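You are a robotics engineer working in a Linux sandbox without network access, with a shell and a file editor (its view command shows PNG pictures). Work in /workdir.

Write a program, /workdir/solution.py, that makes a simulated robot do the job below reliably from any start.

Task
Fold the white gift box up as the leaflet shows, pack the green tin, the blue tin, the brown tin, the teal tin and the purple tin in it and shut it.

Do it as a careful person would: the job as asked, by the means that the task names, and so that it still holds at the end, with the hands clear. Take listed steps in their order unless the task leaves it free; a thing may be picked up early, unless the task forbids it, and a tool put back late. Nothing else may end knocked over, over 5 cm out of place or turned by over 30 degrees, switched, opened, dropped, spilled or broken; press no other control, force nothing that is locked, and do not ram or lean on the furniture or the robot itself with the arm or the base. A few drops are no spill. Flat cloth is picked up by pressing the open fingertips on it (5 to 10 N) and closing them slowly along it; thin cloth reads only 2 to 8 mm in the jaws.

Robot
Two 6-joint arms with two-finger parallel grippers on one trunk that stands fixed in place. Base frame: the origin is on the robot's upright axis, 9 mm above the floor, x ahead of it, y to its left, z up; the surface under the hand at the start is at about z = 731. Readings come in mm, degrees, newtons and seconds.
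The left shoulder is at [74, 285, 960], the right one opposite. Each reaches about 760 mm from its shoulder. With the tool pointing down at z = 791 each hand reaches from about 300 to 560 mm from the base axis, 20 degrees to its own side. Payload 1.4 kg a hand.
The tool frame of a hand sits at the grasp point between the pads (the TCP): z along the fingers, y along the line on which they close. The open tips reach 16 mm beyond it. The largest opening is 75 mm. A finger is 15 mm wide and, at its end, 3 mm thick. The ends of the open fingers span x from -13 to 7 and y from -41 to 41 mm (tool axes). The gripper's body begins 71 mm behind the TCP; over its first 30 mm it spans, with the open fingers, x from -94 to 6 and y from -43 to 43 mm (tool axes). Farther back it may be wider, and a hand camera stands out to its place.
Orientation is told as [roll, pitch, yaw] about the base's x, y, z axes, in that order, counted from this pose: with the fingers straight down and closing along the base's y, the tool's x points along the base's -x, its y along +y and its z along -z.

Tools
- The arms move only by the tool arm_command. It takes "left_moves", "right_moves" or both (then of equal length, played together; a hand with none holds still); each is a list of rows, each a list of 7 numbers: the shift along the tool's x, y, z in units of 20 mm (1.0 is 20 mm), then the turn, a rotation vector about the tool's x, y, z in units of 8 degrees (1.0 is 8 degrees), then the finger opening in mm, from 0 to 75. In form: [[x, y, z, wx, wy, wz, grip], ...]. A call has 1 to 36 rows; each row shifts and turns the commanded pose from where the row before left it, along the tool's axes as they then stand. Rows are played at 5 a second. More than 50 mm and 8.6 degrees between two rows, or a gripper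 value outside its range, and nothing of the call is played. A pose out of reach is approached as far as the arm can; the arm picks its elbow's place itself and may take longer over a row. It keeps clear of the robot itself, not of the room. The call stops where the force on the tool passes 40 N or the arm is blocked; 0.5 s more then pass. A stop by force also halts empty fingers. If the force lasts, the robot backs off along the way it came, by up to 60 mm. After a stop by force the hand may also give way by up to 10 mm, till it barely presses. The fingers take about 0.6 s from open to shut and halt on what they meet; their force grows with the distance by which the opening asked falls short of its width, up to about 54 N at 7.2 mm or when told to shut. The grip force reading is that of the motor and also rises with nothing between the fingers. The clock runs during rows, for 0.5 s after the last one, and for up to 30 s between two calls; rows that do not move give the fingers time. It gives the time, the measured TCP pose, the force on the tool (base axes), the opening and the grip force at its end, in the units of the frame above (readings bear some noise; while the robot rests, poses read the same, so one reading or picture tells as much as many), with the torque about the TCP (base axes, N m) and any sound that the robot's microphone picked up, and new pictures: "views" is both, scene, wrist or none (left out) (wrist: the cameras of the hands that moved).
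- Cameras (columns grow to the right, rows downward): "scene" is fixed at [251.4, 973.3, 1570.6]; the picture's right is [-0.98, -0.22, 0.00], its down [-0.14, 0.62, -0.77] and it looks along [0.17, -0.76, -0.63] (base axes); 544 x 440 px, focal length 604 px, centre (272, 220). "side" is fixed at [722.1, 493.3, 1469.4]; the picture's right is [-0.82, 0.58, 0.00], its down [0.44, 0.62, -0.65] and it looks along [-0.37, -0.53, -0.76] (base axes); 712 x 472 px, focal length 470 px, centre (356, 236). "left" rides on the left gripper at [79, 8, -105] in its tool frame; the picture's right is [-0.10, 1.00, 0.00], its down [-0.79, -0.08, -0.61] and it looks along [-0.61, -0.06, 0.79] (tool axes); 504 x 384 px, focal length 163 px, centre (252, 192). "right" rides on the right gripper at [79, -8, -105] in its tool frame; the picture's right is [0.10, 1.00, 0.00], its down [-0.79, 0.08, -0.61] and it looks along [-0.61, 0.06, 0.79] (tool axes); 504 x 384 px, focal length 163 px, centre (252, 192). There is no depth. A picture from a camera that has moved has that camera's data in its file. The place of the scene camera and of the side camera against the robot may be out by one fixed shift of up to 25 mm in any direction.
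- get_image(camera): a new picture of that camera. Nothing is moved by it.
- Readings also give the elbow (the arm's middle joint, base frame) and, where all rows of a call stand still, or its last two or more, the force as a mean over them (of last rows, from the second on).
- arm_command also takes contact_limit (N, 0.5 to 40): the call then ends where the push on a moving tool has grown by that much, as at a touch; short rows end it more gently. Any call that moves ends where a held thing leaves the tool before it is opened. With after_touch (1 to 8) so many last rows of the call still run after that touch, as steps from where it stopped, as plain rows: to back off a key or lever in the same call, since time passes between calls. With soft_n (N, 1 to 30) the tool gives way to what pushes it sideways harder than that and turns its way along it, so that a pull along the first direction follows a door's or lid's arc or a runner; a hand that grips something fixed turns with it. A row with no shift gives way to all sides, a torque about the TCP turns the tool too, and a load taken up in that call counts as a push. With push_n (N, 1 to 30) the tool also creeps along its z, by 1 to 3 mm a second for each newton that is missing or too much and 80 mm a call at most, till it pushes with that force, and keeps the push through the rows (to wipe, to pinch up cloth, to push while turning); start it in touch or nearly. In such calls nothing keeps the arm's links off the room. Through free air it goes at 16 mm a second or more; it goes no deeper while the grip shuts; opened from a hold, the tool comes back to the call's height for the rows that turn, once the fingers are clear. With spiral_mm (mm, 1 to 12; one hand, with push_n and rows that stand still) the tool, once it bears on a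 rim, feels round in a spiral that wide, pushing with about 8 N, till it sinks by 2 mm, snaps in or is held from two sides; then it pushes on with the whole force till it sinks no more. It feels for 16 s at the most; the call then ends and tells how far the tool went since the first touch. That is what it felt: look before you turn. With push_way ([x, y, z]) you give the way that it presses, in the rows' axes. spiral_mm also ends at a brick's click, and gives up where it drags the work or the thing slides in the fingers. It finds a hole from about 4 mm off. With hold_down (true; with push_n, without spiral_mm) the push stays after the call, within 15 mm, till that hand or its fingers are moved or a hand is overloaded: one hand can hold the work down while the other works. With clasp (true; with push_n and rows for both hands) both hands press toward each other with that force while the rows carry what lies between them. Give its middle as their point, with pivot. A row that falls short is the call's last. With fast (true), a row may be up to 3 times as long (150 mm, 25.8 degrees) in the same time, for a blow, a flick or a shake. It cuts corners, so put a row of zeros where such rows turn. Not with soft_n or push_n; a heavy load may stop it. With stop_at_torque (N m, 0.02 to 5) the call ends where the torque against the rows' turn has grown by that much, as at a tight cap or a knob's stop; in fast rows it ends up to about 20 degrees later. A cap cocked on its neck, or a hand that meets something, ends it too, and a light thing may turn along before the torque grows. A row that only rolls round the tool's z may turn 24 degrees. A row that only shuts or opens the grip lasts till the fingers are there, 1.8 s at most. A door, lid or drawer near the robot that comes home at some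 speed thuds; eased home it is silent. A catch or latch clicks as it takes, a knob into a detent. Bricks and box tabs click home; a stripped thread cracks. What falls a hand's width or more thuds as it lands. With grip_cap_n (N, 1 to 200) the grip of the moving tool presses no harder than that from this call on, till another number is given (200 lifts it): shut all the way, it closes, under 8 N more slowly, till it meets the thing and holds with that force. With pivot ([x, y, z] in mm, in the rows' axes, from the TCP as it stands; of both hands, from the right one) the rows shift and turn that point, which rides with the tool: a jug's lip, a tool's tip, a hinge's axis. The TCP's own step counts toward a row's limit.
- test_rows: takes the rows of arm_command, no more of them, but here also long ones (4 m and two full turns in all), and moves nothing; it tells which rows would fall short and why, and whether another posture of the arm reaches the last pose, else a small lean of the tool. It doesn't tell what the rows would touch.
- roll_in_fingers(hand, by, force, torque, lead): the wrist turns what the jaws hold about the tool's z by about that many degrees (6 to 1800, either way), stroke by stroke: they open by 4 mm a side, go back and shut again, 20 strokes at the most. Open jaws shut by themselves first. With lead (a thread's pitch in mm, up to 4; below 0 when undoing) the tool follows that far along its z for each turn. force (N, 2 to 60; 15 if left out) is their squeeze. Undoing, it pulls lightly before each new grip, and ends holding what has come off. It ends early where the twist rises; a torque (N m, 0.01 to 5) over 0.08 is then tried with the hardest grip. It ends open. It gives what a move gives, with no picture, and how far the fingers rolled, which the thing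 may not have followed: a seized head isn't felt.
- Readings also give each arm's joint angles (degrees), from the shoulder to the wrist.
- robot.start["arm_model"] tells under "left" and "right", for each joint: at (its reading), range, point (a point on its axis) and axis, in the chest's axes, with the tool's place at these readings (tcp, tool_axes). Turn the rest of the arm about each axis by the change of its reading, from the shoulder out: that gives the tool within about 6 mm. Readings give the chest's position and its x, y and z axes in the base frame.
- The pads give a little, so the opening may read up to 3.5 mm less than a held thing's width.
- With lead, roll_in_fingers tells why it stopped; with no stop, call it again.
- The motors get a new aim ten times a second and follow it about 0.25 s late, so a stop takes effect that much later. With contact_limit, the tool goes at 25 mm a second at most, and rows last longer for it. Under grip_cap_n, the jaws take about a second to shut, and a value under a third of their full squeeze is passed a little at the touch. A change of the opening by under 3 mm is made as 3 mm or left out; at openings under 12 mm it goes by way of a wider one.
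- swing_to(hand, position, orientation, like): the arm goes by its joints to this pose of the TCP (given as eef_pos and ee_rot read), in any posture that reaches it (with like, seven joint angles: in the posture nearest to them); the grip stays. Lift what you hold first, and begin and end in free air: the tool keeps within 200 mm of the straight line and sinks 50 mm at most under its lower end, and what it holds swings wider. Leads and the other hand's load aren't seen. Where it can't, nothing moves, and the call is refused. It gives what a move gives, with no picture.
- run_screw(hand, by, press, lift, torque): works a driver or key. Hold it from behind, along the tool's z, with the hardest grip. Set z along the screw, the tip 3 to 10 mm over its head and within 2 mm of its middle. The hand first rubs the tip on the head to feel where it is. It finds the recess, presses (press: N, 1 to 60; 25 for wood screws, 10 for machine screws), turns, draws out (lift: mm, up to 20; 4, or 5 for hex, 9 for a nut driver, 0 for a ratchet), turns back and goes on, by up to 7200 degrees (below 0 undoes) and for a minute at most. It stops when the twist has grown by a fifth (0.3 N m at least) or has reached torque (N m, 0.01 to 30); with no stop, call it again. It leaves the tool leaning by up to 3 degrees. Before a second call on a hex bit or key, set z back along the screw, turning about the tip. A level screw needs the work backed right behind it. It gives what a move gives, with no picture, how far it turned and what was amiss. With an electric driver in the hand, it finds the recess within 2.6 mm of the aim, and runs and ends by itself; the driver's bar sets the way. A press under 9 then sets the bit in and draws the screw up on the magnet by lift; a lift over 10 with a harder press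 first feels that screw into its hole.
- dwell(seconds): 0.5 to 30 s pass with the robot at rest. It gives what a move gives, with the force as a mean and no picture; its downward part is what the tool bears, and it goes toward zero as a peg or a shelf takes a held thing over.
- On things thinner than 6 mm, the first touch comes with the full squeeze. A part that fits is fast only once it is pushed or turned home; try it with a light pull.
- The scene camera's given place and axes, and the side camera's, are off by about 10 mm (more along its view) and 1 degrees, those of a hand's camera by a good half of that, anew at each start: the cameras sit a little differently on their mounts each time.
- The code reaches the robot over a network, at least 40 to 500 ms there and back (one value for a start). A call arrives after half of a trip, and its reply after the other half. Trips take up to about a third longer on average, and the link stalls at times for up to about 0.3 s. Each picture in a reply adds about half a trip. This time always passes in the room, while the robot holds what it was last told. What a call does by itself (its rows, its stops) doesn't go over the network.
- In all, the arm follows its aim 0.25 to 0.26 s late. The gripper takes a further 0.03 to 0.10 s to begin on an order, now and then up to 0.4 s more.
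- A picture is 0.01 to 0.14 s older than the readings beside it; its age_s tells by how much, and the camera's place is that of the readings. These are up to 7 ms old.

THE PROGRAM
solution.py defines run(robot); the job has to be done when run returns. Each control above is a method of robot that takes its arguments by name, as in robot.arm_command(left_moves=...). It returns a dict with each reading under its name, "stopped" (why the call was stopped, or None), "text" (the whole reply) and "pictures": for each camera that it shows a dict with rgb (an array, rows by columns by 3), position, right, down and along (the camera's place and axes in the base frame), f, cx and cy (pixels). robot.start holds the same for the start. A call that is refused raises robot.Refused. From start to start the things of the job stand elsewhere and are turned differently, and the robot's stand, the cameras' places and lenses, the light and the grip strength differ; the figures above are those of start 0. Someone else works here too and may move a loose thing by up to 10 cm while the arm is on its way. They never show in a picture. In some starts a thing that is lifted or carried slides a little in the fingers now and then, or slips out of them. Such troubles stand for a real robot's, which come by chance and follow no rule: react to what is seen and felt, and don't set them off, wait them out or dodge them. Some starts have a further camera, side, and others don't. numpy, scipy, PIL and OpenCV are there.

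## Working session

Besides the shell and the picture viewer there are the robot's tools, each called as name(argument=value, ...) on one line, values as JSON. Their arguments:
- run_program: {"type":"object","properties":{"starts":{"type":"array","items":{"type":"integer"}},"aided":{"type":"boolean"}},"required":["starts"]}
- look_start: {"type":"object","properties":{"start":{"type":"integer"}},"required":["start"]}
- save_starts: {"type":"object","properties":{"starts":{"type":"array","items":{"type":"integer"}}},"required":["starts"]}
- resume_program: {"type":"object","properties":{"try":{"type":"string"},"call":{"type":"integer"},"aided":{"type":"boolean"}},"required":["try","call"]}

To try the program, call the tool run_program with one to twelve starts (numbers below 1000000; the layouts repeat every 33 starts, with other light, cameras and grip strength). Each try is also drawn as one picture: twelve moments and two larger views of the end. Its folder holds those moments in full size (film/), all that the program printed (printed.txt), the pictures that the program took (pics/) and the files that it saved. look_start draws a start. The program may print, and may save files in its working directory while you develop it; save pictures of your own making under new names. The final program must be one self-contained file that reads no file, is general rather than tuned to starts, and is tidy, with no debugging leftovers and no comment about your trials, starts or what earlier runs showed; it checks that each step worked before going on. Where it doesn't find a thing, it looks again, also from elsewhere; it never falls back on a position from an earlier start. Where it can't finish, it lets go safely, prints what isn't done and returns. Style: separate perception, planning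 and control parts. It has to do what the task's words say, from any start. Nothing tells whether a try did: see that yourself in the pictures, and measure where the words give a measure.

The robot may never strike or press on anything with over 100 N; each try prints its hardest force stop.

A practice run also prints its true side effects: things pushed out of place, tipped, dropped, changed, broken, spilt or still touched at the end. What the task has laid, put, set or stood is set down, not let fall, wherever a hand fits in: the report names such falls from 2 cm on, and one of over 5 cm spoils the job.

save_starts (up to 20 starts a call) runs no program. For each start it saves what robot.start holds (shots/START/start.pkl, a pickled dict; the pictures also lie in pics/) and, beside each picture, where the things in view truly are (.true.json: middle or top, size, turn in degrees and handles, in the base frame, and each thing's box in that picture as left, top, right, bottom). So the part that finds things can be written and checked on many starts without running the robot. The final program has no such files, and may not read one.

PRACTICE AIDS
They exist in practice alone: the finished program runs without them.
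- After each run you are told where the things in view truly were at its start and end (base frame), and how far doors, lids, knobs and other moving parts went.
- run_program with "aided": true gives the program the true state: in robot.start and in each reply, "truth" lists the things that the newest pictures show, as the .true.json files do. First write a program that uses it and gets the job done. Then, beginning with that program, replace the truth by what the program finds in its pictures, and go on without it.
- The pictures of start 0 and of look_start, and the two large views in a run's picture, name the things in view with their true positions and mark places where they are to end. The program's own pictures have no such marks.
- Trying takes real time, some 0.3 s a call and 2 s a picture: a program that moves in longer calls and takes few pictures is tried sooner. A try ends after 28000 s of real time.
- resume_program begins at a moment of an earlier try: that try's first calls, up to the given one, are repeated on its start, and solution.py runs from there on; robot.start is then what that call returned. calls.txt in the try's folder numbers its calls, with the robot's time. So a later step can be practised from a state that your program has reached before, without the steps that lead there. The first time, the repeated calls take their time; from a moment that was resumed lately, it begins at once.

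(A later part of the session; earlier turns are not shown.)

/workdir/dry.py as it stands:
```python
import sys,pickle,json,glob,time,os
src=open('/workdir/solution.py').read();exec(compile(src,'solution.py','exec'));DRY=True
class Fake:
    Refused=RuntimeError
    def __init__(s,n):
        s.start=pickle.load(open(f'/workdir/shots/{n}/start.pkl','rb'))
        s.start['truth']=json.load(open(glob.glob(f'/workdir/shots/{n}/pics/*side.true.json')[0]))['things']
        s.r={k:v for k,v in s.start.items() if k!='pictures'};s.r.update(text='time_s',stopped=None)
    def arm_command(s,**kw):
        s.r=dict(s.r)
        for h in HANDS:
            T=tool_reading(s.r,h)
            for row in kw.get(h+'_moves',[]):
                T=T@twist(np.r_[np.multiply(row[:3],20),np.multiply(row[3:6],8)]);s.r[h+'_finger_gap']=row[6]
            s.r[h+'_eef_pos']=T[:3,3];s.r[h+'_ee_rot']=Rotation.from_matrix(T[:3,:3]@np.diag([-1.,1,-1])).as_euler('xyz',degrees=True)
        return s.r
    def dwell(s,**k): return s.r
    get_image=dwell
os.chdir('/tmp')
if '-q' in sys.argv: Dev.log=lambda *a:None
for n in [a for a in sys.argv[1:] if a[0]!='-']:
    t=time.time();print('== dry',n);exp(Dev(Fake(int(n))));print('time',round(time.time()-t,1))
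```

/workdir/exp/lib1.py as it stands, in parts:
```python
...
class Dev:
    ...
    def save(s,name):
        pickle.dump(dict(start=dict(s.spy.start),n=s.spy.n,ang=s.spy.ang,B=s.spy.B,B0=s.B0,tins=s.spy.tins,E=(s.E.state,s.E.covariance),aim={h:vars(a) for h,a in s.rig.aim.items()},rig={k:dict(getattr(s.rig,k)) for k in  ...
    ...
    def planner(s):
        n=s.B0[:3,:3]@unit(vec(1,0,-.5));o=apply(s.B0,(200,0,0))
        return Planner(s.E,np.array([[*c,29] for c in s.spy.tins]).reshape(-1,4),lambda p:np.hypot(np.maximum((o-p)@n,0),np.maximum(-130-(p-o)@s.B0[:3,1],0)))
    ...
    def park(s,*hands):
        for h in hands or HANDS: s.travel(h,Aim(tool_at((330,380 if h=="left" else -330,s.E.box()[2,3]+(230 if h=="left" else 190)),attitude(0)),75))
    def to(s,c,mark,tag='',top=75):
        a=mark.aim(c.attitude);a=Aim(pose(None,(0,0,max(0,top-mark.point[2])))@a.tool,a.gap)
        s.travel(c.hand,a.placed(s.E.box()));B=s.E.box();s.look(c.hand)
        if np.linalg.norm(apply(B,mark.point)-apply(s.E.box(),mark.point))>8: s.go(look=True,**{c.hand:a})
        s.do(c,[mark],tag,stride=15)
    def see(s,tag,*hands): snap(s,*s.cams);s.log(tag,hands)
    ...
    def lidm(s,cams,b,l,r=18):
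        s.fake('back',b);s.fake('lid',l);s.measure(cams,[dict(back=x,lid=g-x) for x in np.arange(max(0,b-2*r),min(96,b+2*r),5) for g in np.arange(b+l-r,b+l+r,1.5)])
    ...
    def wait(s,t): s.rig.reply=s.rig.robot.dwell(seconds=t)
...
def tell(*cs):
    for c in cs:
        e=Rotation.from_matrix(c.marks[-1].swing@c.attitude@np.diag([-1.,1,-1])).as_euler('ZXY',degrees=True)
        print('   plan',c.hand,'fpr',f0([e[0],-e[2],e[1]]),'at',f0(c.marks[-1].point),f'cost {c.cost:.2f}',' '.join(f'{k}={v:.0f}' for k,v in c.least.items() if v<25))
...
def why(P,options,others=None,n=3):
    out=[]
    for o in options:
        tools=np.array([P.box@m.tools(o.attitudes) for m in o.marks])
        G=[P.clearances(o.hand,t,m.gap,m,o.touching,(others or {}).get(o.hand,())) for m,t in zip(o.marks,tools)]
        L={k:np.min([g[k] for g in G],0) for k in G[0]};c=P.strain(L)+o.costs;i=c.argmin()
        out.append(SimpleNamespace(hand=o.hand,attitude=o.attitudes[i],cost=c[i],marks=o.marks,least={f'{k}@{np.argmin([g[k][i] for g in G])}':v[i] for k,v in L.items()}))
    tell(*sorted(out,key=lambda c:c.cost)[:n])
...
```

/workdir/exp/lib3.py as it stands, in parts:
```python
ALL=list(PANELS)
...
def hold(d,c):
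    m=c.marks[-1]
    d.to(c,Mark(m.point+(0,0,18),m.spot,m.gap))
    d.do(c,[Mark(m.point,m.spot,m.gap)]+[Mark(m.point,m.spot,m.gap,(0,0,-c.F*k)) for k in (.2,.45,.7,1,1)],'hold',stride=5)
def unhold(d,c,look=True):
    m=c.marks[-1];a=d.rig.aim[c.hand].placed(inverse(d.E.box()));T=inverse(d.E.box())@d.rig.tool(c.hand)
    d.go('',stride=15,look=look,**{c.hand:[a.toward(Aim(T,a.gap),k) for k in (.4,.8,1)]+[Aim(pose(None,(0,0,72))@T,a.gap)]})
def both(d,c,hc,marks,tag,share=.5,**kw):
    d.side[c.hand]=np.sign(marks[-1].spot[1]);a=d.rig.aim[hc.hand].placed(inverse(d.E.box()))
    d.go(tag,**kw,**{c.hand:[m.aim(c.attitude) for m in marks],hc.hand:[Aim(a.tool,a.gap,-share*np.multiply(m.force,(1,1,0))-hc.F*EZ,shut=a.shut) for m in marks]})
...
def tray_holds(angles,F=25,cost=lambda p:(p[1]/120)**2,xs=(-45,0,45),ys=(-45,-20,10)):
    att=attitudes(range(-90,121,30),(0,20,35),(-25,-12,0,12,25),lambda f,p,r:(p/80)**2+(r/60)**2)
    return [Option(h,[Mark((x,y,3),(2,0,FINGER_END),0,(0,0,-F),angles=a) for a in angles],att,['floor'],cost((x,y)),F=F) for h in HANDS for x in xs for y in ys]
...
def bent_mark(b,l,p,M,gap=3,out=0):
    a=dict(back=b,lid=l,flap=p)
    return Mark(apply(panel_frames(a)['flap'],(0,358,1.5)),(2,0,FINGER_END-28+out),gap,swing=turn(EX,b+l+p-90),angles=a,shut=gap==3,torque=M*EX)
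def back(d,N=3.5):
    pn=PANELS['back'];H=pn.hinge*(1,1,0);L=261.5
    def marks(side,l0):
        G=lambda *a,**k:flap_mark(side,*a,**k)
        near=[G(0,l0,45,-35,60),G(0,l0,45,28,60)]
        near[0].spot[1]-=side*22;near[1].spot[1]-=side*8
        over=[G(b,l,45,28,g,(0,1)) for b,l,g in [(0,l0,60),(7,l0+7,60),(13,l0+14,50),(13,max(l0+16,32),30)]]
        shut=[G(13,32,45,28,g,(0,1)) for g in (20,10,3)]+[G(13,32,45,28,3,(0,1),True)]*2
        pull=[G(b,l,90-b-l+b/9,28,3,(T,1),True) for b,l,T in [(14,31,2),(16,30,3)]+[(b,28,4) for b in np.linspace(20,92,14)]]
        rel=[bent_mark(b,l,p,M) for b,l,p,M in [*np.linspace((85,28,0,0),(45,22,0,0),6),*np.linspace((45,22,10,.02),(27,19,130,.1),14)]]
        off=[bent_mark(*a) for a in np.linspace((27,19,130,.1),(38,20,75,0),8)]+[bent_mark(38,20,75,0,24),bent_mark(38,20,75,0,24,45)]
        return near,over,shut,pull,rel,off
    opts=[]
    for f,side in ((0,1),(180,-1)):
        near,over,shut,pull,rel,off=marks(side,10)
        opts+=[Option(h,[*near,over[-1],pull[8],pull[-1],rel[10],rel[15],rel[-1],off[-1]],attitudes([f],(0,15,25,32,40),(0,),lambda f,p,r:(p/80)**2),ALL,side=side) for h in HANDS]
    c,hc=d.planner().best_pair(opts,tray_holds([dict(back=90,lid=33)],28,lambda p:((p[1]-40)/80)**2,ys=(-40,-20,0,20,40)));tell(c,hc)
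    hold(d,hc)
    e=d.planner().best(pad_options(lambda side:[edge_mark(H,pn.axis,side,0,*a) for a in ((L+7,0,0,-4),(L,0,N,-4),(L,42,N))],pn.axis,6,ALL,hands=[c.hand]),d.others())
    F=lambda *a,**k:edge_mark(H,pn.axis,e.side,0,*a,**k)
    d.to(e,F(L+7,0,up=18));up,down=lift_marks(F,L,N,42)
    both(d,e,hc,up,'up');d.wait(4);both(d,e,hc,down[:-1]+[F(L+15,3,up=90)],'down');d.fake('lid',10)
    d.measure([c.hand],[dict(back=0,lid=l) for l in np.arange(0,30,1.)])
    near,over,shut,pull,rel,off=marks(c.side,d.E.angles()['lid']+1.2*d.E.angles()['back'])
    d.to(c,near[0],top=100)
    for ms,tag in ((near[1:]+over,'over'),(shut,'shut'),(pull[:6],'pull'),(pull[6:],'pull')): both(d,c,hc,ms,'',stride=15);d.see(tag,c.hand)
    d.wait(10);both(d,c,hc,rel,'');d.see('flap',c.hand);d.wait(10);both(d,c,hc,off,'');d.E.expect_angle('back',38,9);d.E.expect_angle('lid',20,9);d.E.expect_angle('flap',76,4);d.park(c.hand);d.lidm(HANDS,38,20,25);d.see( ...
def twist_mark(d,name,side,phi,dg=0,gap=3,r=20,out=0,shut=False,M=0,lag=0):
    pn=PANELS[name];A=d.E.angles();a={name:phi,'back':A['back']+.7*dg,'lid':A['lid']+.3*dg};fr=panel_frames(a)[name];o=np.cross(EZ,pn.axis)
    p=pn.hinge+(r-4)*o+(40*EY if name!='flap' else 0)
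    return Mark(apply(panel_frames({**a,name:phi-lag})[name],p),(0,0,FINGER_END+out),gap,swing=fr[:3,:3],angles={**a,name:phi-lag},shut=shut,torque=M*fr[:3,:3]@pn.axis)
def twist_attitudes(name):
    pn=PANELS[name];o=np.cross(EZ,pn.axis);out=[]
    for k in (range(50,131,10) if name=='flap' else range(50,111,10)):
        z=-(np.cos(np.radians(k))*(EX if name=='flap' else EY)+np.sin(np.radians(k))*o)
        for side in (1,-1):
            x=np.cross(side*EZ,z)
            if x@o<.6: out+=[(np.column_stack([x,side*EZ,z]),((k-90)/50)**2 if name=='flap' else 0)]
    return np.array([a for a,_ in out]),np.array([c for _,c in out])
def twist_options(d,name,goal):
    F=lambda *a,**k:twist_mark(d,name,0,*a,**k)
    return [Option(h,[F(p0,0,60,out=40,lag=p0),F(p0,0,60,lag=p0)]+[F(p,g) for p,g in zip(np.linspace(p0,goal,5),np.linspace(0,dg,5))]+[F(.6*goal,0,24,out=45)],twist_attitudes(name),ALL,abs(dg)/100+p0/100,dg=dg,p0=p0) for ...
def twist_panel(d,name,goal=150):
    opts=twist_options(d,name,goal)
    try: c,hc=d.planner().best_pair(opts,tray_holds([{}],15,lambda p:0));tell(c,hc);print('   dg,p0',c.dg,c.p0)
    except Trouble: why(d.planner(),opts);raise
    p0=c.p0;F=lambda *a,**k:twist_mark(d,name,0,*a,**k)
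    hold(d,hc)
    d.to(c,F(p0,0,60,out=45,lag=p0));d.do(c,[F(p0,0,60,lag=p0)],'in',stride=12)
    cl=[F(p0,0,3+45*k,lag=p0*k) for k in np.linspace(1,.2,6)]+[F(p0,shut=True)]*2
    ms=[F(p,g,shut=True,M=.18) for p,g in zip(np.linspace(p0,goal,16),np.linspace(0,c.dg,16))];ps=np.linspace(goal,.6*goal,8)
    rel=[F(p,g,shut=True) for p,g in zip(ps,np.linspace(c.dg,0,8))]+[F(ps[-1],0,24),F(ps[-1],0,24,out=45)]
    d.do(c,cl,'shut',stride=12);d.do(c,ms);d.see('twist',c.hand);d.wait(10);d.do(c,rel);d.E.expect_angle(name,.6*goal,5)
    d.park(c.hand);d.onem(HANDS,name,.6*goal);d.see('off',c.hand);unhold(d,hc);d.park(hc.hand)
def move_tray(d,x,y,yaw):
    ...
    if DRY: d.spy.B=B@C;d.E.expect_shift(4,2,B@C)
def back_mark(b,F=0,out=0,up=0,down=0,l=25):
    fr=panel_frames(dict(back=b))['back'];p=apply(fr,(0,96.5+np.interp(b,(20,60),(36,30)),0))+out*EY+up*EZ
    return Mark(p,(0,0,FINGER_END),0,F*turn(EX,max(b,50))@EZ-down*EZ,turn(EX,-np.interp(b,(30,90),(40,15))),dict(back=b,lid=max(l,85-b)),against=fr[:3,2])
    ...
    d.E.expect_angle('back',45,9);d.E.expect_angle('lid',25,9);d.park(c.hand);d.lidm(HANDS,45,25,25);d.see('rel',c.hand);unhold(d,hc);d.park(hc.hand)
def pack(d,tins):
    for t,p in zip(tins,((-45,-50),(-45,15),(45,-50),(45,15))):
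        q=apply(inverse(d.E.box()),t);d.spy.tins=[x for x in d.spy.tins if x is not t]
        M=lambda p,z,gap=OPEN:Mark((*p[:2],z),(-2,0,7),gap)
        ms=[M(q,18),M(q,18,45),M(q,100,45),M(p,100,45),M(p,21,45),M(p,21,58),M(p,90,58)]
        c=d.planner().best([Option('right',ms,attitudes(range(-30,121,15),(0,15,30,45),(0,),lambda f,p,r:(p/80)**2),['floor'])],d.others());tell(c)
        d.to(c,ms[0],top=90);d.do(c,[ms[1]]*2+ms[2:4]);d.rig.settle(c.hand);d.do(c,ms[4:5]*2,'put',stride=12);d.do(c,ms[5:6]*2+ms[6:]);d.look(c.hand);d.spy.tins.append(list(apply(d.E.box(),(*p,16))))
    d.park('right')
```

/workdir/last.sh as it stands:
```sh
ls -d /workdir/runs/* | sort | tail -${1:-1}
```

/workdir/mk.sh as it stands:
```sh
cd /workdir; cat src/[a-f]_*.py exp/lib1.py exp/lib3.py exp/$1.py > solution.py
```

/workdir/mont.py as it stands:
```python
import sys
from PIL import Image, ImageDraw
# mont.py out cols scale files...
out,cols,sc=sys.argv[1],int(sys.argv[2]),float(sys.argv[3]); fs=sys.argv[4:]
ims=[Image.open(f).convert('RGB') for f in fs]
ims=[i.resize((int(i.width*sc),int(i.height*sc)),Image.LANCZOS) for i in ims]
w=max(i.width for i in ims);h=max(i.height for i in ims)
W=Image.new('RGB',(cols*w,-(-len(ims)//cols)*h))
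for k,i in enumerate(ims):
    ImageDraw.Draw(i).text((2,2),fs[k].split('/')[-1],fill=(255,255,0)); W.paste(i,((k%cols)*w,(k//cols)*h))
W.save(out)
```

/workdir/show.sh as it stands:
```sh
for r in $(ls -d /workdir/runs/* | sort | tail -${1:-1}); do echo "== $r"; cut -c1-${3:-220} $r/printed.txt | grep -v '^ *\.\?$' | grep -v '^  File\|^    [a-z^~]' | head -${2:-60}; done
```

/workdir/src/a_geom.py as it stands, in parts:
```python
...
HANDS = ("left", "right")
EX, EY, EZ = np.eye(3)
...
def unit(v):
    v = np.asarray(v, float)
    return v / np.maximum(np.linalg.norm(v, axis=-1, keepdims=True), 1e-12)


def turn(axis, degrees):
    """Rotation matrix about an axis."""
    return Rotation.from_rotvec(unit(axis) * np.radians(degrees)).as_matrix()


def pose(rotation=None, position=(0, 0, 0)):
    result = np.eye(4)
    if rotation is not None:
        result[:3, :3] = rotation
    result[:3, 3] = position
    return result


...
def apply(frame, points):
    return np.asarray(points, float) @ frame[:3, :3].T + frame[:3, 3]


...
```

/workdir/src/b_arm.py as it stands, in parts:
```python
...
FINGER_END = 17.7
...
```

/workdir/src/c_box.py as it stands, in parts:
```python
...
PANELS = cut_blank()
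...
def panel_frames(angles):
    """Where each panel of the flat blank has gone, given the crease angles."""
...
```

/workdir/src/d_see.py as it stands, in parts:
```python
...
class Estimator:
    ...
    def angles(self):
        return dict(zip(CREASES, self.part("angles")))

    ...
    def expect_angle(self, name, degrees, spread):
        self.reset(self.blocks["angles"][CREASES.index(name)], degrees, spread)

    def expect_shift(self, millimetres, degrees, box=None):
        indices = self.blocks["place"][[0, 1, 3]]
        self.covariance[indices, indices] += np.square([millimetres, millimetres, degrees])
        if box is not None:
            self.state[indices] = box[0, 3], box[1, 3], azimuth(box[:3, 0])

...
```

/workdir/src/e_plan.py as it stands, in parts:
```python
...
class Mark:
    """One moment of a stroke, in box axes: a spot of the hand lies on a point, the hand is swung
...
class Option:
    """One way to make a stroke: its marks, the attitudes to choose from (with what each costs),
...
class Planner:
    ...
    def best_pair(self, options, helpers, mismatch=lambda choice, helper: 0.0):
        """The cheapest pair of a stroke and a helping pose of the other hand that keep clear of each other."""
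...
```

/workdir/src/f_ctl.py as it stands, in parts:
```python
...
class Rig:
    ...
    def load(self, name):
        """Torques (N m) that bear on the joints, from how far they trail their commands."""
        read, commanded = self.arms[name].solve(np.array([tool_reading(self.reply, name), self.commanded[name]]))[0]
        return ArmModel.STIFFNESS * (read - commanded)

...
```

resume_program(try="049_start5", call=260, aided=true)

```text
start 5: the program ran to its end; ended at 949 s after 108 calls; force stops 0; side effects: none; picture: runs/052_start5/film.png
truly, at the start (base frame, mm): white gift box middle [378.0, 47.0, 739.0], turned -2.0 degrees; tin middle [264.0, -175.0, 750.0], turned 125.0 degrees; white gift box inside top [378.0, 49.0, 740.0], turned -2.0 degrees; tin middle [385.0, -234.0, 750.0], turned 14.0 degrees; tin middle [685.0, -129.0, 750.0], turned 140.0 degrees; tin middle [490.0, -208.0, 750.0], turned -169.0 degrees; tin middle [610.0, -216.0, 750.0], turned -102.0 degrees; white gift box left side middle [265.0, 51.0, 739.0], turned to 0.0 degrees (shut 90.0, open 0.0); white gift box left front ear middle [262.0, -69.0, 739.0], turned to 0.0 degrees (shut 90.0, open 0.0); white gift box left back ear middle [269.0, 169.0, 739.0], turned to 0.0 degrees (shut 90.0, open 0.0); white gift box front wall middle [375.0, -71.0, 739.0], turned to -0.0 degrees (shut 90.0, open 0.0); white gift box inner wall middle [373.0, -120.0, 739.0], turned to 0.0 degrees (shut 90.0, open 0.0); white gift box wall top middle [374.0, -96.0, 739.0], turned to 0.0 degrees (shut 90.0, open 0.0); white gift box back wall middle [382.0, 166.0, 739.0], turned to -0.0 degrees (shut 90.0, open 0.0); white gift box right side middle [491.0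, 44.0, 739.0], turned to 0.0 degrees (shut 90.0, open 0.0); driftwood stick middle [289.0, -392.0, 746.0], turned -97.0 degrees
truly, at the end (base frame, mm): white gift box middle [343.0, 14.0, 739.0], turned -88.0 degrees; tin middle [296.0, 55.0, 753.0], turned 125.0 degrees; white gift box inside top [344.0, 14.0, 740.0], turned -88.0 degrees; tin middle [360.0, 61.0, 753.0], turned 12.0 degrees; tin middle [294.0, -29.0, 753.0], turned -171.0 degrees; tin middle [360.0, -27.0, 753.0], turned -102.0 degrees; driftwood stick middle [289.0, -392.0, 746.0], turned -97.0 degrees; driftwood stick middle [347.0, -411.0, 746.0], turned -96.0 degrees; driftwood stick middle [409.0, -390.0, 746.0], turned -92.0 degrees; driftwood stick middle [467.0, -428.0, 746.0], turned -100.0 degrees; driftwood stick middle [528.0, -412.0, 746.0], turned -93.0 degrees; white gift box right side middle [346.0, -78.0, 760.0], turned to 88.7 degrees (shut 90.0, open 0.0); drag knob middle [327.0, 603.0, 747.0], turned -94.0 degrees; new spool middle [426.0, 596.0, 757.0], turned 176.0 degrees; stone tree base middle [401.0, -595.0, 867.0], turned -94.0 degrees; white gift box left side middle [340.0, 106.0, 760.0], turned to 88.6 degrees (shut 90.0, open 0.0)
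truly, parts that move: white gift box left side turns from 90 (shut) to 0 (open) degrees: 0 at the start, 0 to 88.6 on the way, 88.6 at the end; white gift box left front ear turns from 90 (shut) to 0 (open) degrees: 0 at the start, 0 to 89.9 on the way, 89.5 at the end; white gift box left back ear turns from 90 (shut) to 0 (open) degrees: 0 at the start, 0 to 79.4 on the way, 76.4 at the end; white gift box front wall turns from 90 (shut) to 0 (open) degrees: -0 at the start, -0 to 89.4 on the way, 89.4 at the end; white gift box inner wall turns from 90 (shut) to 0 (open) degrees: 0 at the start, 0 to 97 on the way, 97 at the end; white gift box wall top turns from 90 (shut) to 0 (open) degrees: 0 at the start, 0 to 83 on the way, 82 at the end; white gift box back wall turns from 90 (shut) to 0 (open) degrees: -0 at the start, -0 to 24.2 on the way, 3.8 at the end; white gift box right side turns from 90 (shut) to 0 (open) degrees: 0 at the start, 0 to 88.7 on the way, 88.7 at the end
                                                                                                                                                                                                                                                                                                                                                                                                                                                                                                                                                                                                                                                                                                                                                                                                                                                                                                                                                                                                                                                                                                                                                                                                                                                                                                                                                                                                                                                   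                                                                                                                                                                                                                                                                                                                                                                                                                                                                                                                                                                                                                                                                                                                                                                                                                                                                                                                                                                                                                                                                                                                                               .
```

```bash
cd /workdir && ./show.sh 1 | grep -v 'quality\|plan '; python3 mont.py v/m.png 3 0.7 $(ls $(./last.sh)/pics/*side.png | tail -6 | head -2) $(ls $(./last.sh)/pics/*right.png | tail -1)
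```

```text
== /workdir/runs/052_start5
264 hold | r aim[47 -46 3] at[44 -45 2] F[-0 -0 26] g0.0/40 [380 54 739 -2 0] 
270 raised | l aim[-0 100 31] at[3 56 47] F[0 1 -0] g0.0/43 [385 -31 739 -3 0] back=19 lid=71
   meas back=55>55.0 lid=40>39.5 sc 3 q 0.48 t 1.0
276 rel | l aim[-64 323 228] at[-64 321 229] F[-0 0 -3] g74.9/0 [385 -30 739 -3 0] back=13 lid=30
CKPT raised 279
288 moved | l aim[-41 -95 95] at[-40 -94 88] F[0 1 -5] g39.6/0 [341 13 739 -89 0] 
   meas back=9>7.3 lid=43>34.0 sc 7 q 0.83 t 0.8
CKPT turned 291
   dg,p0 0 55
295 hold | l aim[-43 -45 3] at[-42 -45 6] F[0 -1 21] g0.0/43 [341 13 739 -89 0] 
299 in | r aim[104 239 94] at[101 238 93] F[-0 0 1] g60.1/0 [341 13 739 -89 0] 
300 shut | r aim[97 231 104] at[101 233 101] F[1 -0 1] g4.3/14 [342 15 739 -88 0] wing+=47
302 twist | r aim[79 231 104] at[78 231 105] F[-0 0 -1] g4.0/13 [342 15 739 -88 0] wing+=118
   meas wing+=72>74.0 sc 12 q 0.75 t 0.1
308 off | r aim[344 -27 188] at[340 -25 187] F[-0 -0 -3] g74.9/0 [342 15 739 -88 0] back=8 wing+=70
   dg,p0 0 40
315 hold | r aim[47 -44 3] at[43 -45 5] F[0 -0 17] g0.0/43 [342 15 739 -88 0] 
319 in | l aim[-104 243 88] at[-103 240 85] F[0 1 -1] g60.1/0 [342 15 739 -88 0] 
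320 shut | l aim[-100 237 96] at[-101 237 96] F[-0 -0 -0] g2.0/56 [343 14 739 -88 0] wing-=40
322 twist | l aim[-79 235 99] at[-77 232 98] F[1 1 0] g2.0/56 [343 14 739 -88 0] wing-=125 lid=34
   meas wing-=48>51.4 sc 12 q 0.79 t 0.1
328 off | l aim[-367 -5 228] at[-362 -5 230] F[-0 -0 -4] g74.6/0 [343 14 739 -88 0] back=4 wing-=74 lid=31
CKPT wings 331
336 put | r aim[-46 -51 10] at[-48 -52 10] F[0 -0 2] g48.5/23 [343 14 739 -88 0] 
345 put | r aim[-46 13 10] at[-48 12 10] F[0 0 1] g48.8/28 [343 14 739 -88 0] 
355 put | r aim[46 -52 10] at[44 -54 11] F[-0 0 1] g49.2/27 [343 14 739 -88 0] 
365 put | r aim[46 18 11] at[44 16 14] F[-0 -1 3] g49.2/27 [343 14 739 -88 0] 
CKPT packed 368
```

View /workdir/v/m.png

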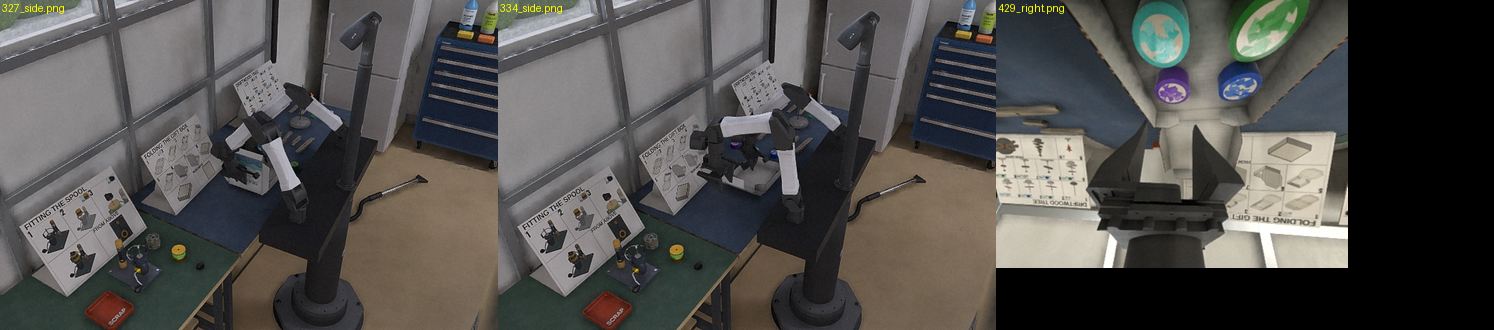

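```bash
cd /workdir && python3 - <<'E'
import pickle
st,calls=pickle.load(open('/workdir/runs/052_start5/calls.pkl','rb'))
for i in range(264,274):
    k,kw,r=calls[i-261]
    if k!='get_image':print(i,k,[len(v) for v in kw.values() if hasattr(v,'__len__')],r['stopped'],r['right_eef_pos'],r['right_ee_rot'],r['right_contact_force'],r['left_eef_pos'],r['left_contact_force'],[t['centre'] for t in r['truth'] if t['name']=='white gift box'])
E
```

```text
264 arm_command [9] None [417.6, 3.4, 750.5] [10.6, 0.6, -29.9] [-0.7, 0.4, 26.4] [328.0, 376.7, 983.7] [1.6, 0.7, 0.8] [[380.0, 54.0, 739.0]]
265 arm_command [36] None [417.7, 3.4, 750.3] [10.6, 0.6, -29.9] [-0.4, -0.3, 27.9] [414.8, 494.0, 893.8] [-5.7, -4.7, -1.6] [[380.0, 54.0, 739.0]]
266 arm_command [7] None [417.7, 3.4, 750.3] [10.6, 0.6, -29.9] [-1.2, -0.9, 26.9] [392.5, 366.8, 803.2] [0.8, -0.7, 0.3] [[380.0, 54.0, 739.0]]
268 arm_command [1] None [418.0, 3.4, 750.8] [10.6, 0.6, -29.9] [-0.1, -1.1, 26.5] [393.5, 365.1, 804.1] [-3.3, -1.6, 0.4] [[380.0, 54.0, 739.0]]
269 arm_command [24, 24] None [419.7, -57.3, 749.2] [-1.5, -6.8, -29.7] [2.6, -10.9, 30.9] [385.7, 119.1, 798.8] [0.5, 1.6, 0.5] [[385.0, -31.0, 739.0]]
271 dwell [] None [419.7, -56.9, 749.2] [-1.4, -6.9, -29.6] [3.4, -12.1, 31.3] [385.7, 119.1, 798.9] [1.4, -0.3, 0.1] [[385.0, -31.0, 739.0]]
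272 arm_command [10, 10] None [418.7, -58.9, 748.0] [-1.8, -7.2, -29.6] [1.7, -8.4, 31.4] [390.4, 269.9, 805.7] [-1.3, -0.4, -0.8] [[385.0, -31.0, 739.0]]
273 arm_command [15] None [418.7, -58.7, 748.1] [-1.7, -7.2, -29.6] [3.3, -6.7, 32.3] [326.5, 377.2, 981.2] [-0.4, 0.2, -1.8] [[385.0, -31.0, 739.0]]
```

```bash
cd /workdir && python3 - <<'E'
s=open('exp/lib3.py').read()
a=s.index('def back_mark');b=s.index('def pack(')
s=s[:a]+s[b:]+'''def wing_mark(name,b,l,phi,T=0,gap=3,out=0):
    pn=PANELS[name];a={name:phi,'back':b,'lid':l};fr=panel_frames(a)[name];p=apply(fr,pn.hinge+16*np.cross(EZ,pn.axis)+50*EY);ch=unit((p-(0,96.5,0))*(0,1,1))
    return Mark(p,(0,0,FINGER_END+out),gap,T*ch+min(T,1)*np.cross(EX,ch),fr[:3,:3],a,shut=gap==3)
def pull_by_wing(d,name,l1=33,spots=None):
    A=d.E.angles();b0,l0,w=A['back'],A['lid'],A[name];F=lambda *a,**k:wing_mark(name,*a,**k)
    ms=[F(b0,l0,w,0,36,40),F(b0,l0,w,0,36)]+[F(b0,l0,w)]*2+[F(*a) for a in [*np.linspace((b0,l0,w,0),(b0+15,40,w,5),4),*np.linspace((b0+20,40,w,5),(92,l1,w+10,5),14)]]
    off=[F(*a) for a in np.linspace((90,l1,w+10,3),(45,22,w,0),8)]+[F(45,22,w,0,24),F(45,22,w,0,24,45)]
    opts=[Option(h,[*ms[:2],ms[10],ms[-1],off[-1]],twist_attitudes(name),ALL) for h in HANDS]
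    try: c,hc=d.planner().best_pair(opts,tray_holds([dict(back=90,lid=l1)],26,**spots or {}));tell(c,hc)
    except Trouble: why(d.planner(),opts);raise
    hold(d,hc);d.to(c,ms[0]);both(d,c,hc,ms[1:],'',stride=15);d.see('pulled',c.hand);d.wait(15);both(d,c,hc,off,'')
    d.E.expect_angle('back',45,9);d.E.expect_angle('lid',22,9);d.park(c.hand);unhold(d,hc);d.park(hc.hand);d.lidm(HANDS,45,22,25);d.see('rel',c.hand)
'''
s=s.replace("range(50,111,10)","range(30,111,10)")
open('exp/lib3.py','w').write(s)
E
cat > exp/e24.py <<'E'
RESUME=('052_start5','packed')
def exp(d):
    d.E.expect_angle('back',4,1);d.E.expect_angle('lid',31,1);d.E.expect_angle('flap',82,1);d.E.expect_angle('wing-',74,1);d.E.expect_angle('wing+',70,1)
    pull_by_wing(d,'wing-',spots=dict(xs=(-3,0,3),ys=(-30,-20,-10)));d.save('pulled')
E
./mk.sh e24 && python3 dry.py -q 5
```

```text
== dry 5
   plan left fpr [75 38 -6] at [-92 168 169] cost 80.49 reach@0=-52 box@3=11 trunk@3=-9 screen@1=-16
   plan right fpr [75 88 -6] at [-92 168 169] cost 139.71 reach@3=-63 box@3=-14 bench@3=-26 trunk@3=-32 things@3=3Traceback (most recent call last):
  File "/workdir/dry.py", line 22, in <module>
    t=time.time();print('== dry',n);exp(Dev(Fake(int(n))));print('time',round(time.time()-t,1))
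                                    ~~~^^^^^^^^^^^^^^^^^^^
  File "solution.py", line 1397, in exp
  File "solution.py", line 1390, in pull_by_wing
  File "solution.py", line 891, in best_pair
Trouble: the two hands can't get there together
```

```bash
cd /workdir && python3 - <<'E'
s=open('exp/lib3.py').read()
a=s.index('def twist_mark');b=s.index('def twist_panel')
s=s[:a]+'''def twist_mark(d,name,end,phi,dg=0,gap=3,out=0,shut=False,M=0,lag=0):
    pn=PANELS[name];A=d.E.angles();a={name:phi,'back':A['back']+.4*dg,'lid':A['lid']+.6*dg};fr=panel_frames(a)[name];o=np.cross(EZ,pn.axis)
    p=pn.hinge+(16*o+40*EY if name!='flap' else 18*o+end*48*EX if end else 12*o)
    return Mark(apply(panel_frames({**a,name:phi-lag})[name],p),(0,0,FINGER_END+out),gap,swing=fr[:3,:3],angles={**a,name:phi-lag},shut=shut,torque=M*fr[:3,:3]@pn.axis)
def twist_attitudes(name,end=0):
    pn=PANELS[name];o=np.cross(EZ,pn.axis);out=[]
    for k in (range(40,111,10) if name!='flap' else range(10,61,10) if end else range(50,131,10)):
        z=-(np.cos(np.radians(k))*((end or 1)*EX if name=='flap' else EY)+np.sin(np.radians(k))*o)
        for side in (1,-1):
            x=np.cross(side*EZ,z)
            if x@o<.6: out+=[(np.column_stack([x,side*EZ,z]),0)]
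    return np.array([a for a,_ in out]),np.array([c for _,c in out])
def twist_options(d,name,goal):
    F=lambda *a,**k:twist_mark(d,name,*a,**k)
    return [Option(h,[F(e,p0,0,60,out=40,lag=p0),F(e,p0,0,60,lag=p0)]+[F(e,p,g) for p,g in zip(np.linspace(p0,goal,5),np.linspace(0,dg,5))]+[F(e,.6*goal,0,24,out=45)],twist_attitudes(name,e),ALL,abs(dg)/40+p0/100,dg=dg,p0=p0,end=e) for h in HANDS for p0 in (0,20,40,55) for dg in ((-12,0) if name=='flap' else (0,25)) for e in ((-1,0,1) if name=='flap' else (0,))]
'''+s[b:].replace("twist_mark(d,name,0,*a","twist_mark(d,name,c.end,*a").replace("M=.18","M=.1")
open('exp/lib3.py','w').write(s)
E
cat > exp/t.py <<'E'
RESUME=('048_start5','back')
def exp(d):
    d.E.expect_angle('back',42.5,1);d.E.expect_angle('lid',20,1)
    for x,y,yaw in ((380,50,0),(380,20,-30),(360,20,-60),(360,20,-75),(340,0,-90),(390,0,-90)):
      d.E.expect_shift(1,1,pose(turn(EZ,yaw),(x,y,0)))
      for n,g in (('flap',135),('flap',150),('wing+',125),('wing-',125)):
            print(x,yaw,n,g,end='');opts=twist_options(d,n,g)
            try: c,hc=d.planner().best_pair(opts,tray_holds([{}],15,lambda p:0));print(' dg,p0,end',c.dg,c.p0,c.end,round(c.total,1),end='');tell(c)
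            except Trouble: print(' NO')
E
./mk.sh t && python3 dry.py -q 5
```

```text
== dry 5
380 0 flap 135 NO
380 0 flap 150 NO
380 0 wing+ 125 NO
380 0 wing- 125 dg,p0,end 0 55 0 1.2   plan left fpr [-103 -13 7] at [-92 176 155] cost 1.17 reach=4 box=11
380 -30 flap 135 NO
380 -30 flap 150 NO
380 -30 wing+ 125 NO
380 -30 wing- 125 NO
360 -60 flap 135 NO
360 -60 flap 150 NO
360 -60 wing+ 125 dg,p0,end 0 55 0 0.9   plan right fpr [103 53 7] at [92 176 155] cost 0.59 box=23
360 -60 wing- 125 NO
360 -75 flap 135 dg,p0,end -12 55 1 1.2   plan right fpr [180 50 -54] at [48 198 204] cost 1.14 reach=10 box=15
360 -75 flap 150 NO
360 -75 wing+ 125 dg,p0,end 0 40 0 0.8   plan right fpr [103 53 7] at [92 176 155] cost 0.44 box=23
360 -75 wing- 125 dg,p0,end 0 20 0 0.8   plan left fpr [77 63 -7] at [-92 176 155] cost 0.25 reach=18 other arm=12
340 -90 flap 135 dg,p0,end -12 40 1 1.7   plan right fpr [180 70 -53] at [48 198 204] cost 1.67 reach=4 box=3
340 -90 flap 150 NO
340 -90 wing+ 125 dg,p0,end 0 20 0 0.7   plan right fpr [103 53 7] at [92 176 155] cost 0.26 reach=17 box=23 other arm=24
340 -90 wing- 125 dg,p0,end 0 20 0 0.8   plan left fpr [77 53 -7] at [-92 176 155] cost 0.27 reach=17 box=23 other arm=21
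390 -90 flap 135 dg,p0,end -12 55 1 1.3   plan right fpr [180 60 -54] at [48 198 204] cost 1.22 reach=9 box=11
390 -90 flap 150 NO
390 -90 wing+ 125 dg,p0,end 0 20 0 0.7   plan right fpr [103 63 7] at [92 176 155] cost 0.34 reach=14
390 -90 wing- 125 dg,p0,end 0 20 0 0.9   plan left fpr [77 63 -7] at [-92 176 155] cost 0.36 reach=13
time 14.2
```

```bash
cd /workdir && python3 - <<'E'
s=open('exp/lib3.py').read()
s=s.replace("(45,22,0,0),6),*np.linspace((45,22,10,.02),(27,19,130,.1),14)","(52,22,0,0),6),*np.linspace((52,22,10,.02),(45,22,100,.08),14)").replace("np.linspace((27,19,130,.1),(38,20,75,0),8)]+[bent_mark(38,20,75,0,24),bent_mark(38,20,75,0,24,45)]","np.linspace((45,22,100,.08),(45,20,57,0),8)]+[bent_mark(45,20,57,0,24),bent_mark(45,20,57,0,24,45)]").replace("expect_angle('flap',76,4)","expect_angle('flap',57,4)").replace("else (0,25)) for e","else (15,30)) for e").replace("abs(dg)/40+p0/100","p0/100")
open('exp/lib3.py','w').write(s)
E
cat > exp/e23.py <<'E'
RESUME=('045_start5','front')
def exp(d):
    back(d)
    move_tray(d,340,20,-90);d.lidm(HANDS,43,20);d.save('turned')
    for n,g in (('wing+',125),('wing-',125)): twist_panel(d,n,g);d.E.expect_angle(n,74,2)
    d.save('wings')
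    pack(d,sorted(d.spy.tins)[:4]);d.see('end','left');d.save('packed')
E
./mk.sh e23 && python3 dry.py -q 5 | head -11
```

```text
== dry 5
   plan left fpr [-0 32 32] at [0 186 228] cost 0.43 reach=8 box=19 other arm=21
   plan right fpr [90 35 -25] at [-45 -40 3] cost 2.62 box=1 trunk=7
   plan right fpr [90 -0 0] at [-92 -40 18] cost 0.08 reach=24
CKPT turned 238
   plan right fpr [103 44 7] at [92 174 156] cost 0.93 reach=24 box=1 other arm=6
   plan left fpr [60 20 -12] at [-45 10 3] cost 0.18 box=11
   dg,p0 15 20
   plan left fpr [77 54 -7] at [-92 174 156] cost 0.32 reach=15 box=13 other arm=11
   plan right fpr [30 -0 12] at [45 -20 3] cost 0.72 reach=15 box=2
   dg,p0 15 20
```

resume_program(try="045_start5", call=209, aided=true)

```text
start 5: the program ran to its end; ended at 617 s after 19 calls; force stops 0; side effects: glass box is still touched; glass box flap is still touched; picture: runs/053_start5/film.png
truly, at the start (base frame, mm): white gift box middle [378.0, 47.0, 739.0], turned -2.0 degrees; tin middle [264.0, -175.0, 750.0], turned 125.0 degrees; white gift box inside top [378.0, 49.0, 740.0], turned -2.0 degrees; tin middle [385.0, -234.0, 750.0], turned 14.0 degrees; tin middle [685.0, -129.0, 750.0], turned 140.0 degrees; tin middle [490.0, -208.0, 750.0], turned -169.0 degrees; tin middle [610.0, -216.0, 750.0], turned -102.0 degrees; white gift box left side middle [265.0, 51.0, 739.0], turned to 0.0 degrees (shut 90.0, open 0.0); white gift box left front ear middle [262.0, -69.0, 739.0], turned to 0.0 degrees (shut 90.0, open 0.0); white gift box left back ear middle [269.0, 169.0, 739.0], turned to 0.0 degrees (shut 90.0, open 0.0); white gift box front wall middle [375.0, -71.0, 739.0], turned to -0.0 degrees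 (shut 90.0, open 0.0); white gift box inner wall middle [373.0, -120.0, 739.0], turned to 0.0 degrees (shut 90.0, open 0.0); white gift box wall top middle [374.0, -96.0, 739.0], turned to 0.0 degrees (shut 90.0, open 0.0); white gift box back wall middle [382.0, 166.0, 739.0], turned to -0.0 degrees (shut 90.0, open 0.0); white gift box right side middle [491.0, 44.0, 739.0], turned to 0.0 degrees (shut 90.0, open 0.0); driftwood stick middle [289.0, -392.0, 746.0], turned -97.0 degrees
truly, at the end (base frame, mm): white gift box middle [380.0, 44.0, 741.0], turned -2.0 degrees; tin middle [264.0, -175.0, 750.0], turned 125.0 degrees; white gift box inside top [380.0, 46.0, 743.0], turned -2.0 degrees; tin middle [385.0, -234.0, 750.0], turned 14.0 degrees; tin middle [685.0, -129.0, 750.0], turned 140.0 degrees; tin middle [490.0, -208.0, 750.0], turned -169.0 degrees; tin middle [610.0, -216.0, 750.0], turned -102.0 degrees; white gift box lid flap middle [387.0, 271.0, 938.0], turned to -0.1 degrees (shut 90.0, open 0.0); white gift box left side middle [288.0, 47.0, 763.0], turned to 88.8 degrees (shut 90.0, open 0.0); white gift box inner wall middle [377.0, -46.0, 761.0], turned to 90.8 degrees (shut 90.0, open 0.0); white gift box front wall middle [377.0, -53.0, 760.0], turned to 89.3 degrees (shut 90.0, open 0.0); white gift box wall top middle [377.0, -50.0, 782.0], turned to 88.3 degrees (shut 90.0, open 0.0); white gift box lid middle [386.0, 223.0, 841.0], turned to 43.6 degrees (shut 90.0, open 0.0); white gift box left back ear middle [315.0, 145.0, 766.0], turned to 77.2 degrees (shut 90.0, open 0.0); white gift box right side middle [472.0, 41.0, 763.0], turned to 88.9 degrees (shut 90.0, open 0.0); white gift box right lid wing middle [489.0, 220.0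, 843.0], turned to 1.2 degrees (shut 90.0, open 0.0)
truly, parts that move: white gift box left side turns from 90 (shut) to 0 (open) degrees: 0 at the start, 0 to 89.7 on the way, 88.8 at the end; white gift box left front ear turns from 90 (shut) to 0 (open) degrees: 0 at the start, 0 to 89.5 on the way, 89.5 at the end; white gift box left back ear turns from 90 (shut) to 0 (open) degrees: 0 at the start, 0 to 77.2 on the way, 77.2 at the end; white gift box front wall turns from 90 (shut) to 0 (open) degrees: -0 at the start, -0 to 89.3 on the way, 89.3 at the end; white gift box inner wall turns from 90 (shut) to 0 (open) degrees: 0 at the start, 0 to 90.8 on the way, 90.8 at the end; white gift box wall top turns from 90 (shut) to 0 (open) degrees: 0 at the start, 0 to 92.5 on the way, 88.3 at the end; white gift box back wall turns from 90 (shut) to 0 (open) degrees: -0 at the start, -0.1 to -0 on the way, 0 at the end; white gift box right side turns from 90 (shut) to 0 (open) degrees: 0 at the start, 0 to 89.7 on the way, 88.9 at the end
                                                                                                                                                                                                                                                                                                                                                                                                                                                                                                                                                                                                                                                                                                                                                                                                                                                                                                                                                                                                                                                                                                                                                                                                                                                                                                                                                                                       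                                                                                                                                                                                                                                                                                                                                                                                                                                                                                                                                                                                                                                                                                                                                                                                                                                                                                                                                                                                                                                                                                                                                                                                                           .
```

```bash
cd /workdir && ./show.sh 1 | grep -v 'quality\|plan \| hold\| put\| in '| tail -n +6
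```

```text
227 shut | l aim[17 278 149] at[17 275 150] F[3 -1 -3] g2.0/56 [380 53 739 -2 0] flap=-0
```

```bash
cd /workdir && ls && ls exp src runs | head -120 && cat mk.sh show.sh last.sh && wc -l src/* exp/lib*.py
```

```text
data
dev.py
dry.py
exp
last.sh
mk.sh
mont.py
pics
runs
shots
show.sh
solution.py
src
start0
tr.py
v
exp:
e1.py
e10.py
e11.py
e12.py
e13.py
e14.py
e15.py
e16.py
e17.py
e18.py
e19.py
e2.py
e20.py
e21.py
e22.py
e23.py
e24.py
e3.py
e4.py
e5.py
e6.py
e7.py
e8.py
e9.py
lib0.py
lib1.py
lib2.py
lib3.py
t.py
tail.py

runs:
003_start0
004_start0
005_start0
006_start0
006_start13
006_start5
007_start0
008_start0
008_start14
008_start2
008_start23
009_start0
009_start23
010_start13
010_start17
011_start13
011_start25
011_start5
012_start13
012_start20
012_start5
013_start5
014_start17
014_start26
014_start5
015_start13
015_start5
016_start17
016_start5
017_start5
018_start14
018_start5
019_start14
020_start14
021_start14
022_start0
022_start14
023_start0
024_start0
025_start14
026_start14
027_start14
028_start17
028_start20
029_start2
029_start20
030_start2
030_start8
031_start20
031_start5
032_start5
033_start5
034_start5
035_start5
036_start5
037_start5
038_start5
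039_start5
040_start5
041_start5
042_start5
043_start5
044_start5
045_start5
046_start5
047_start5
048_start5
049_start5
050_start5
051_start5
052_start5
053_start5

src:
a_geom.py
b_arm.py
c_box.py
d_see.py
e_plan.py
f_ctl.py
cd /workdir; cat src/[a-f]_*.py exp/lib1.py exp/lib3.py exp/$1.py > solution.py
for r in $(ls -d /workdir/runs/* | sort | tail -${1:-1}); do echo "== $r"; cut -c1-${3:-220} $r/printed.txt | grep -v '^ *\.\?$' | grep -v '^  File\|^    [a-z^~]' | head -${2:-60}; done
ls -d /workdir/runs/* | sort | tail -${1:-1}
   94 src/a_geom.py
  153 src/b_arm.py
   65 src/c_box.py
  389 src/d_see.py
  229 src/e_plan.py
  115 src/f_ctl.py
   57 exp/lib0.py
  132 exp/lib1.py
   79 exp/lib2.py
  216 exp/lib3.py
 1529 total
```

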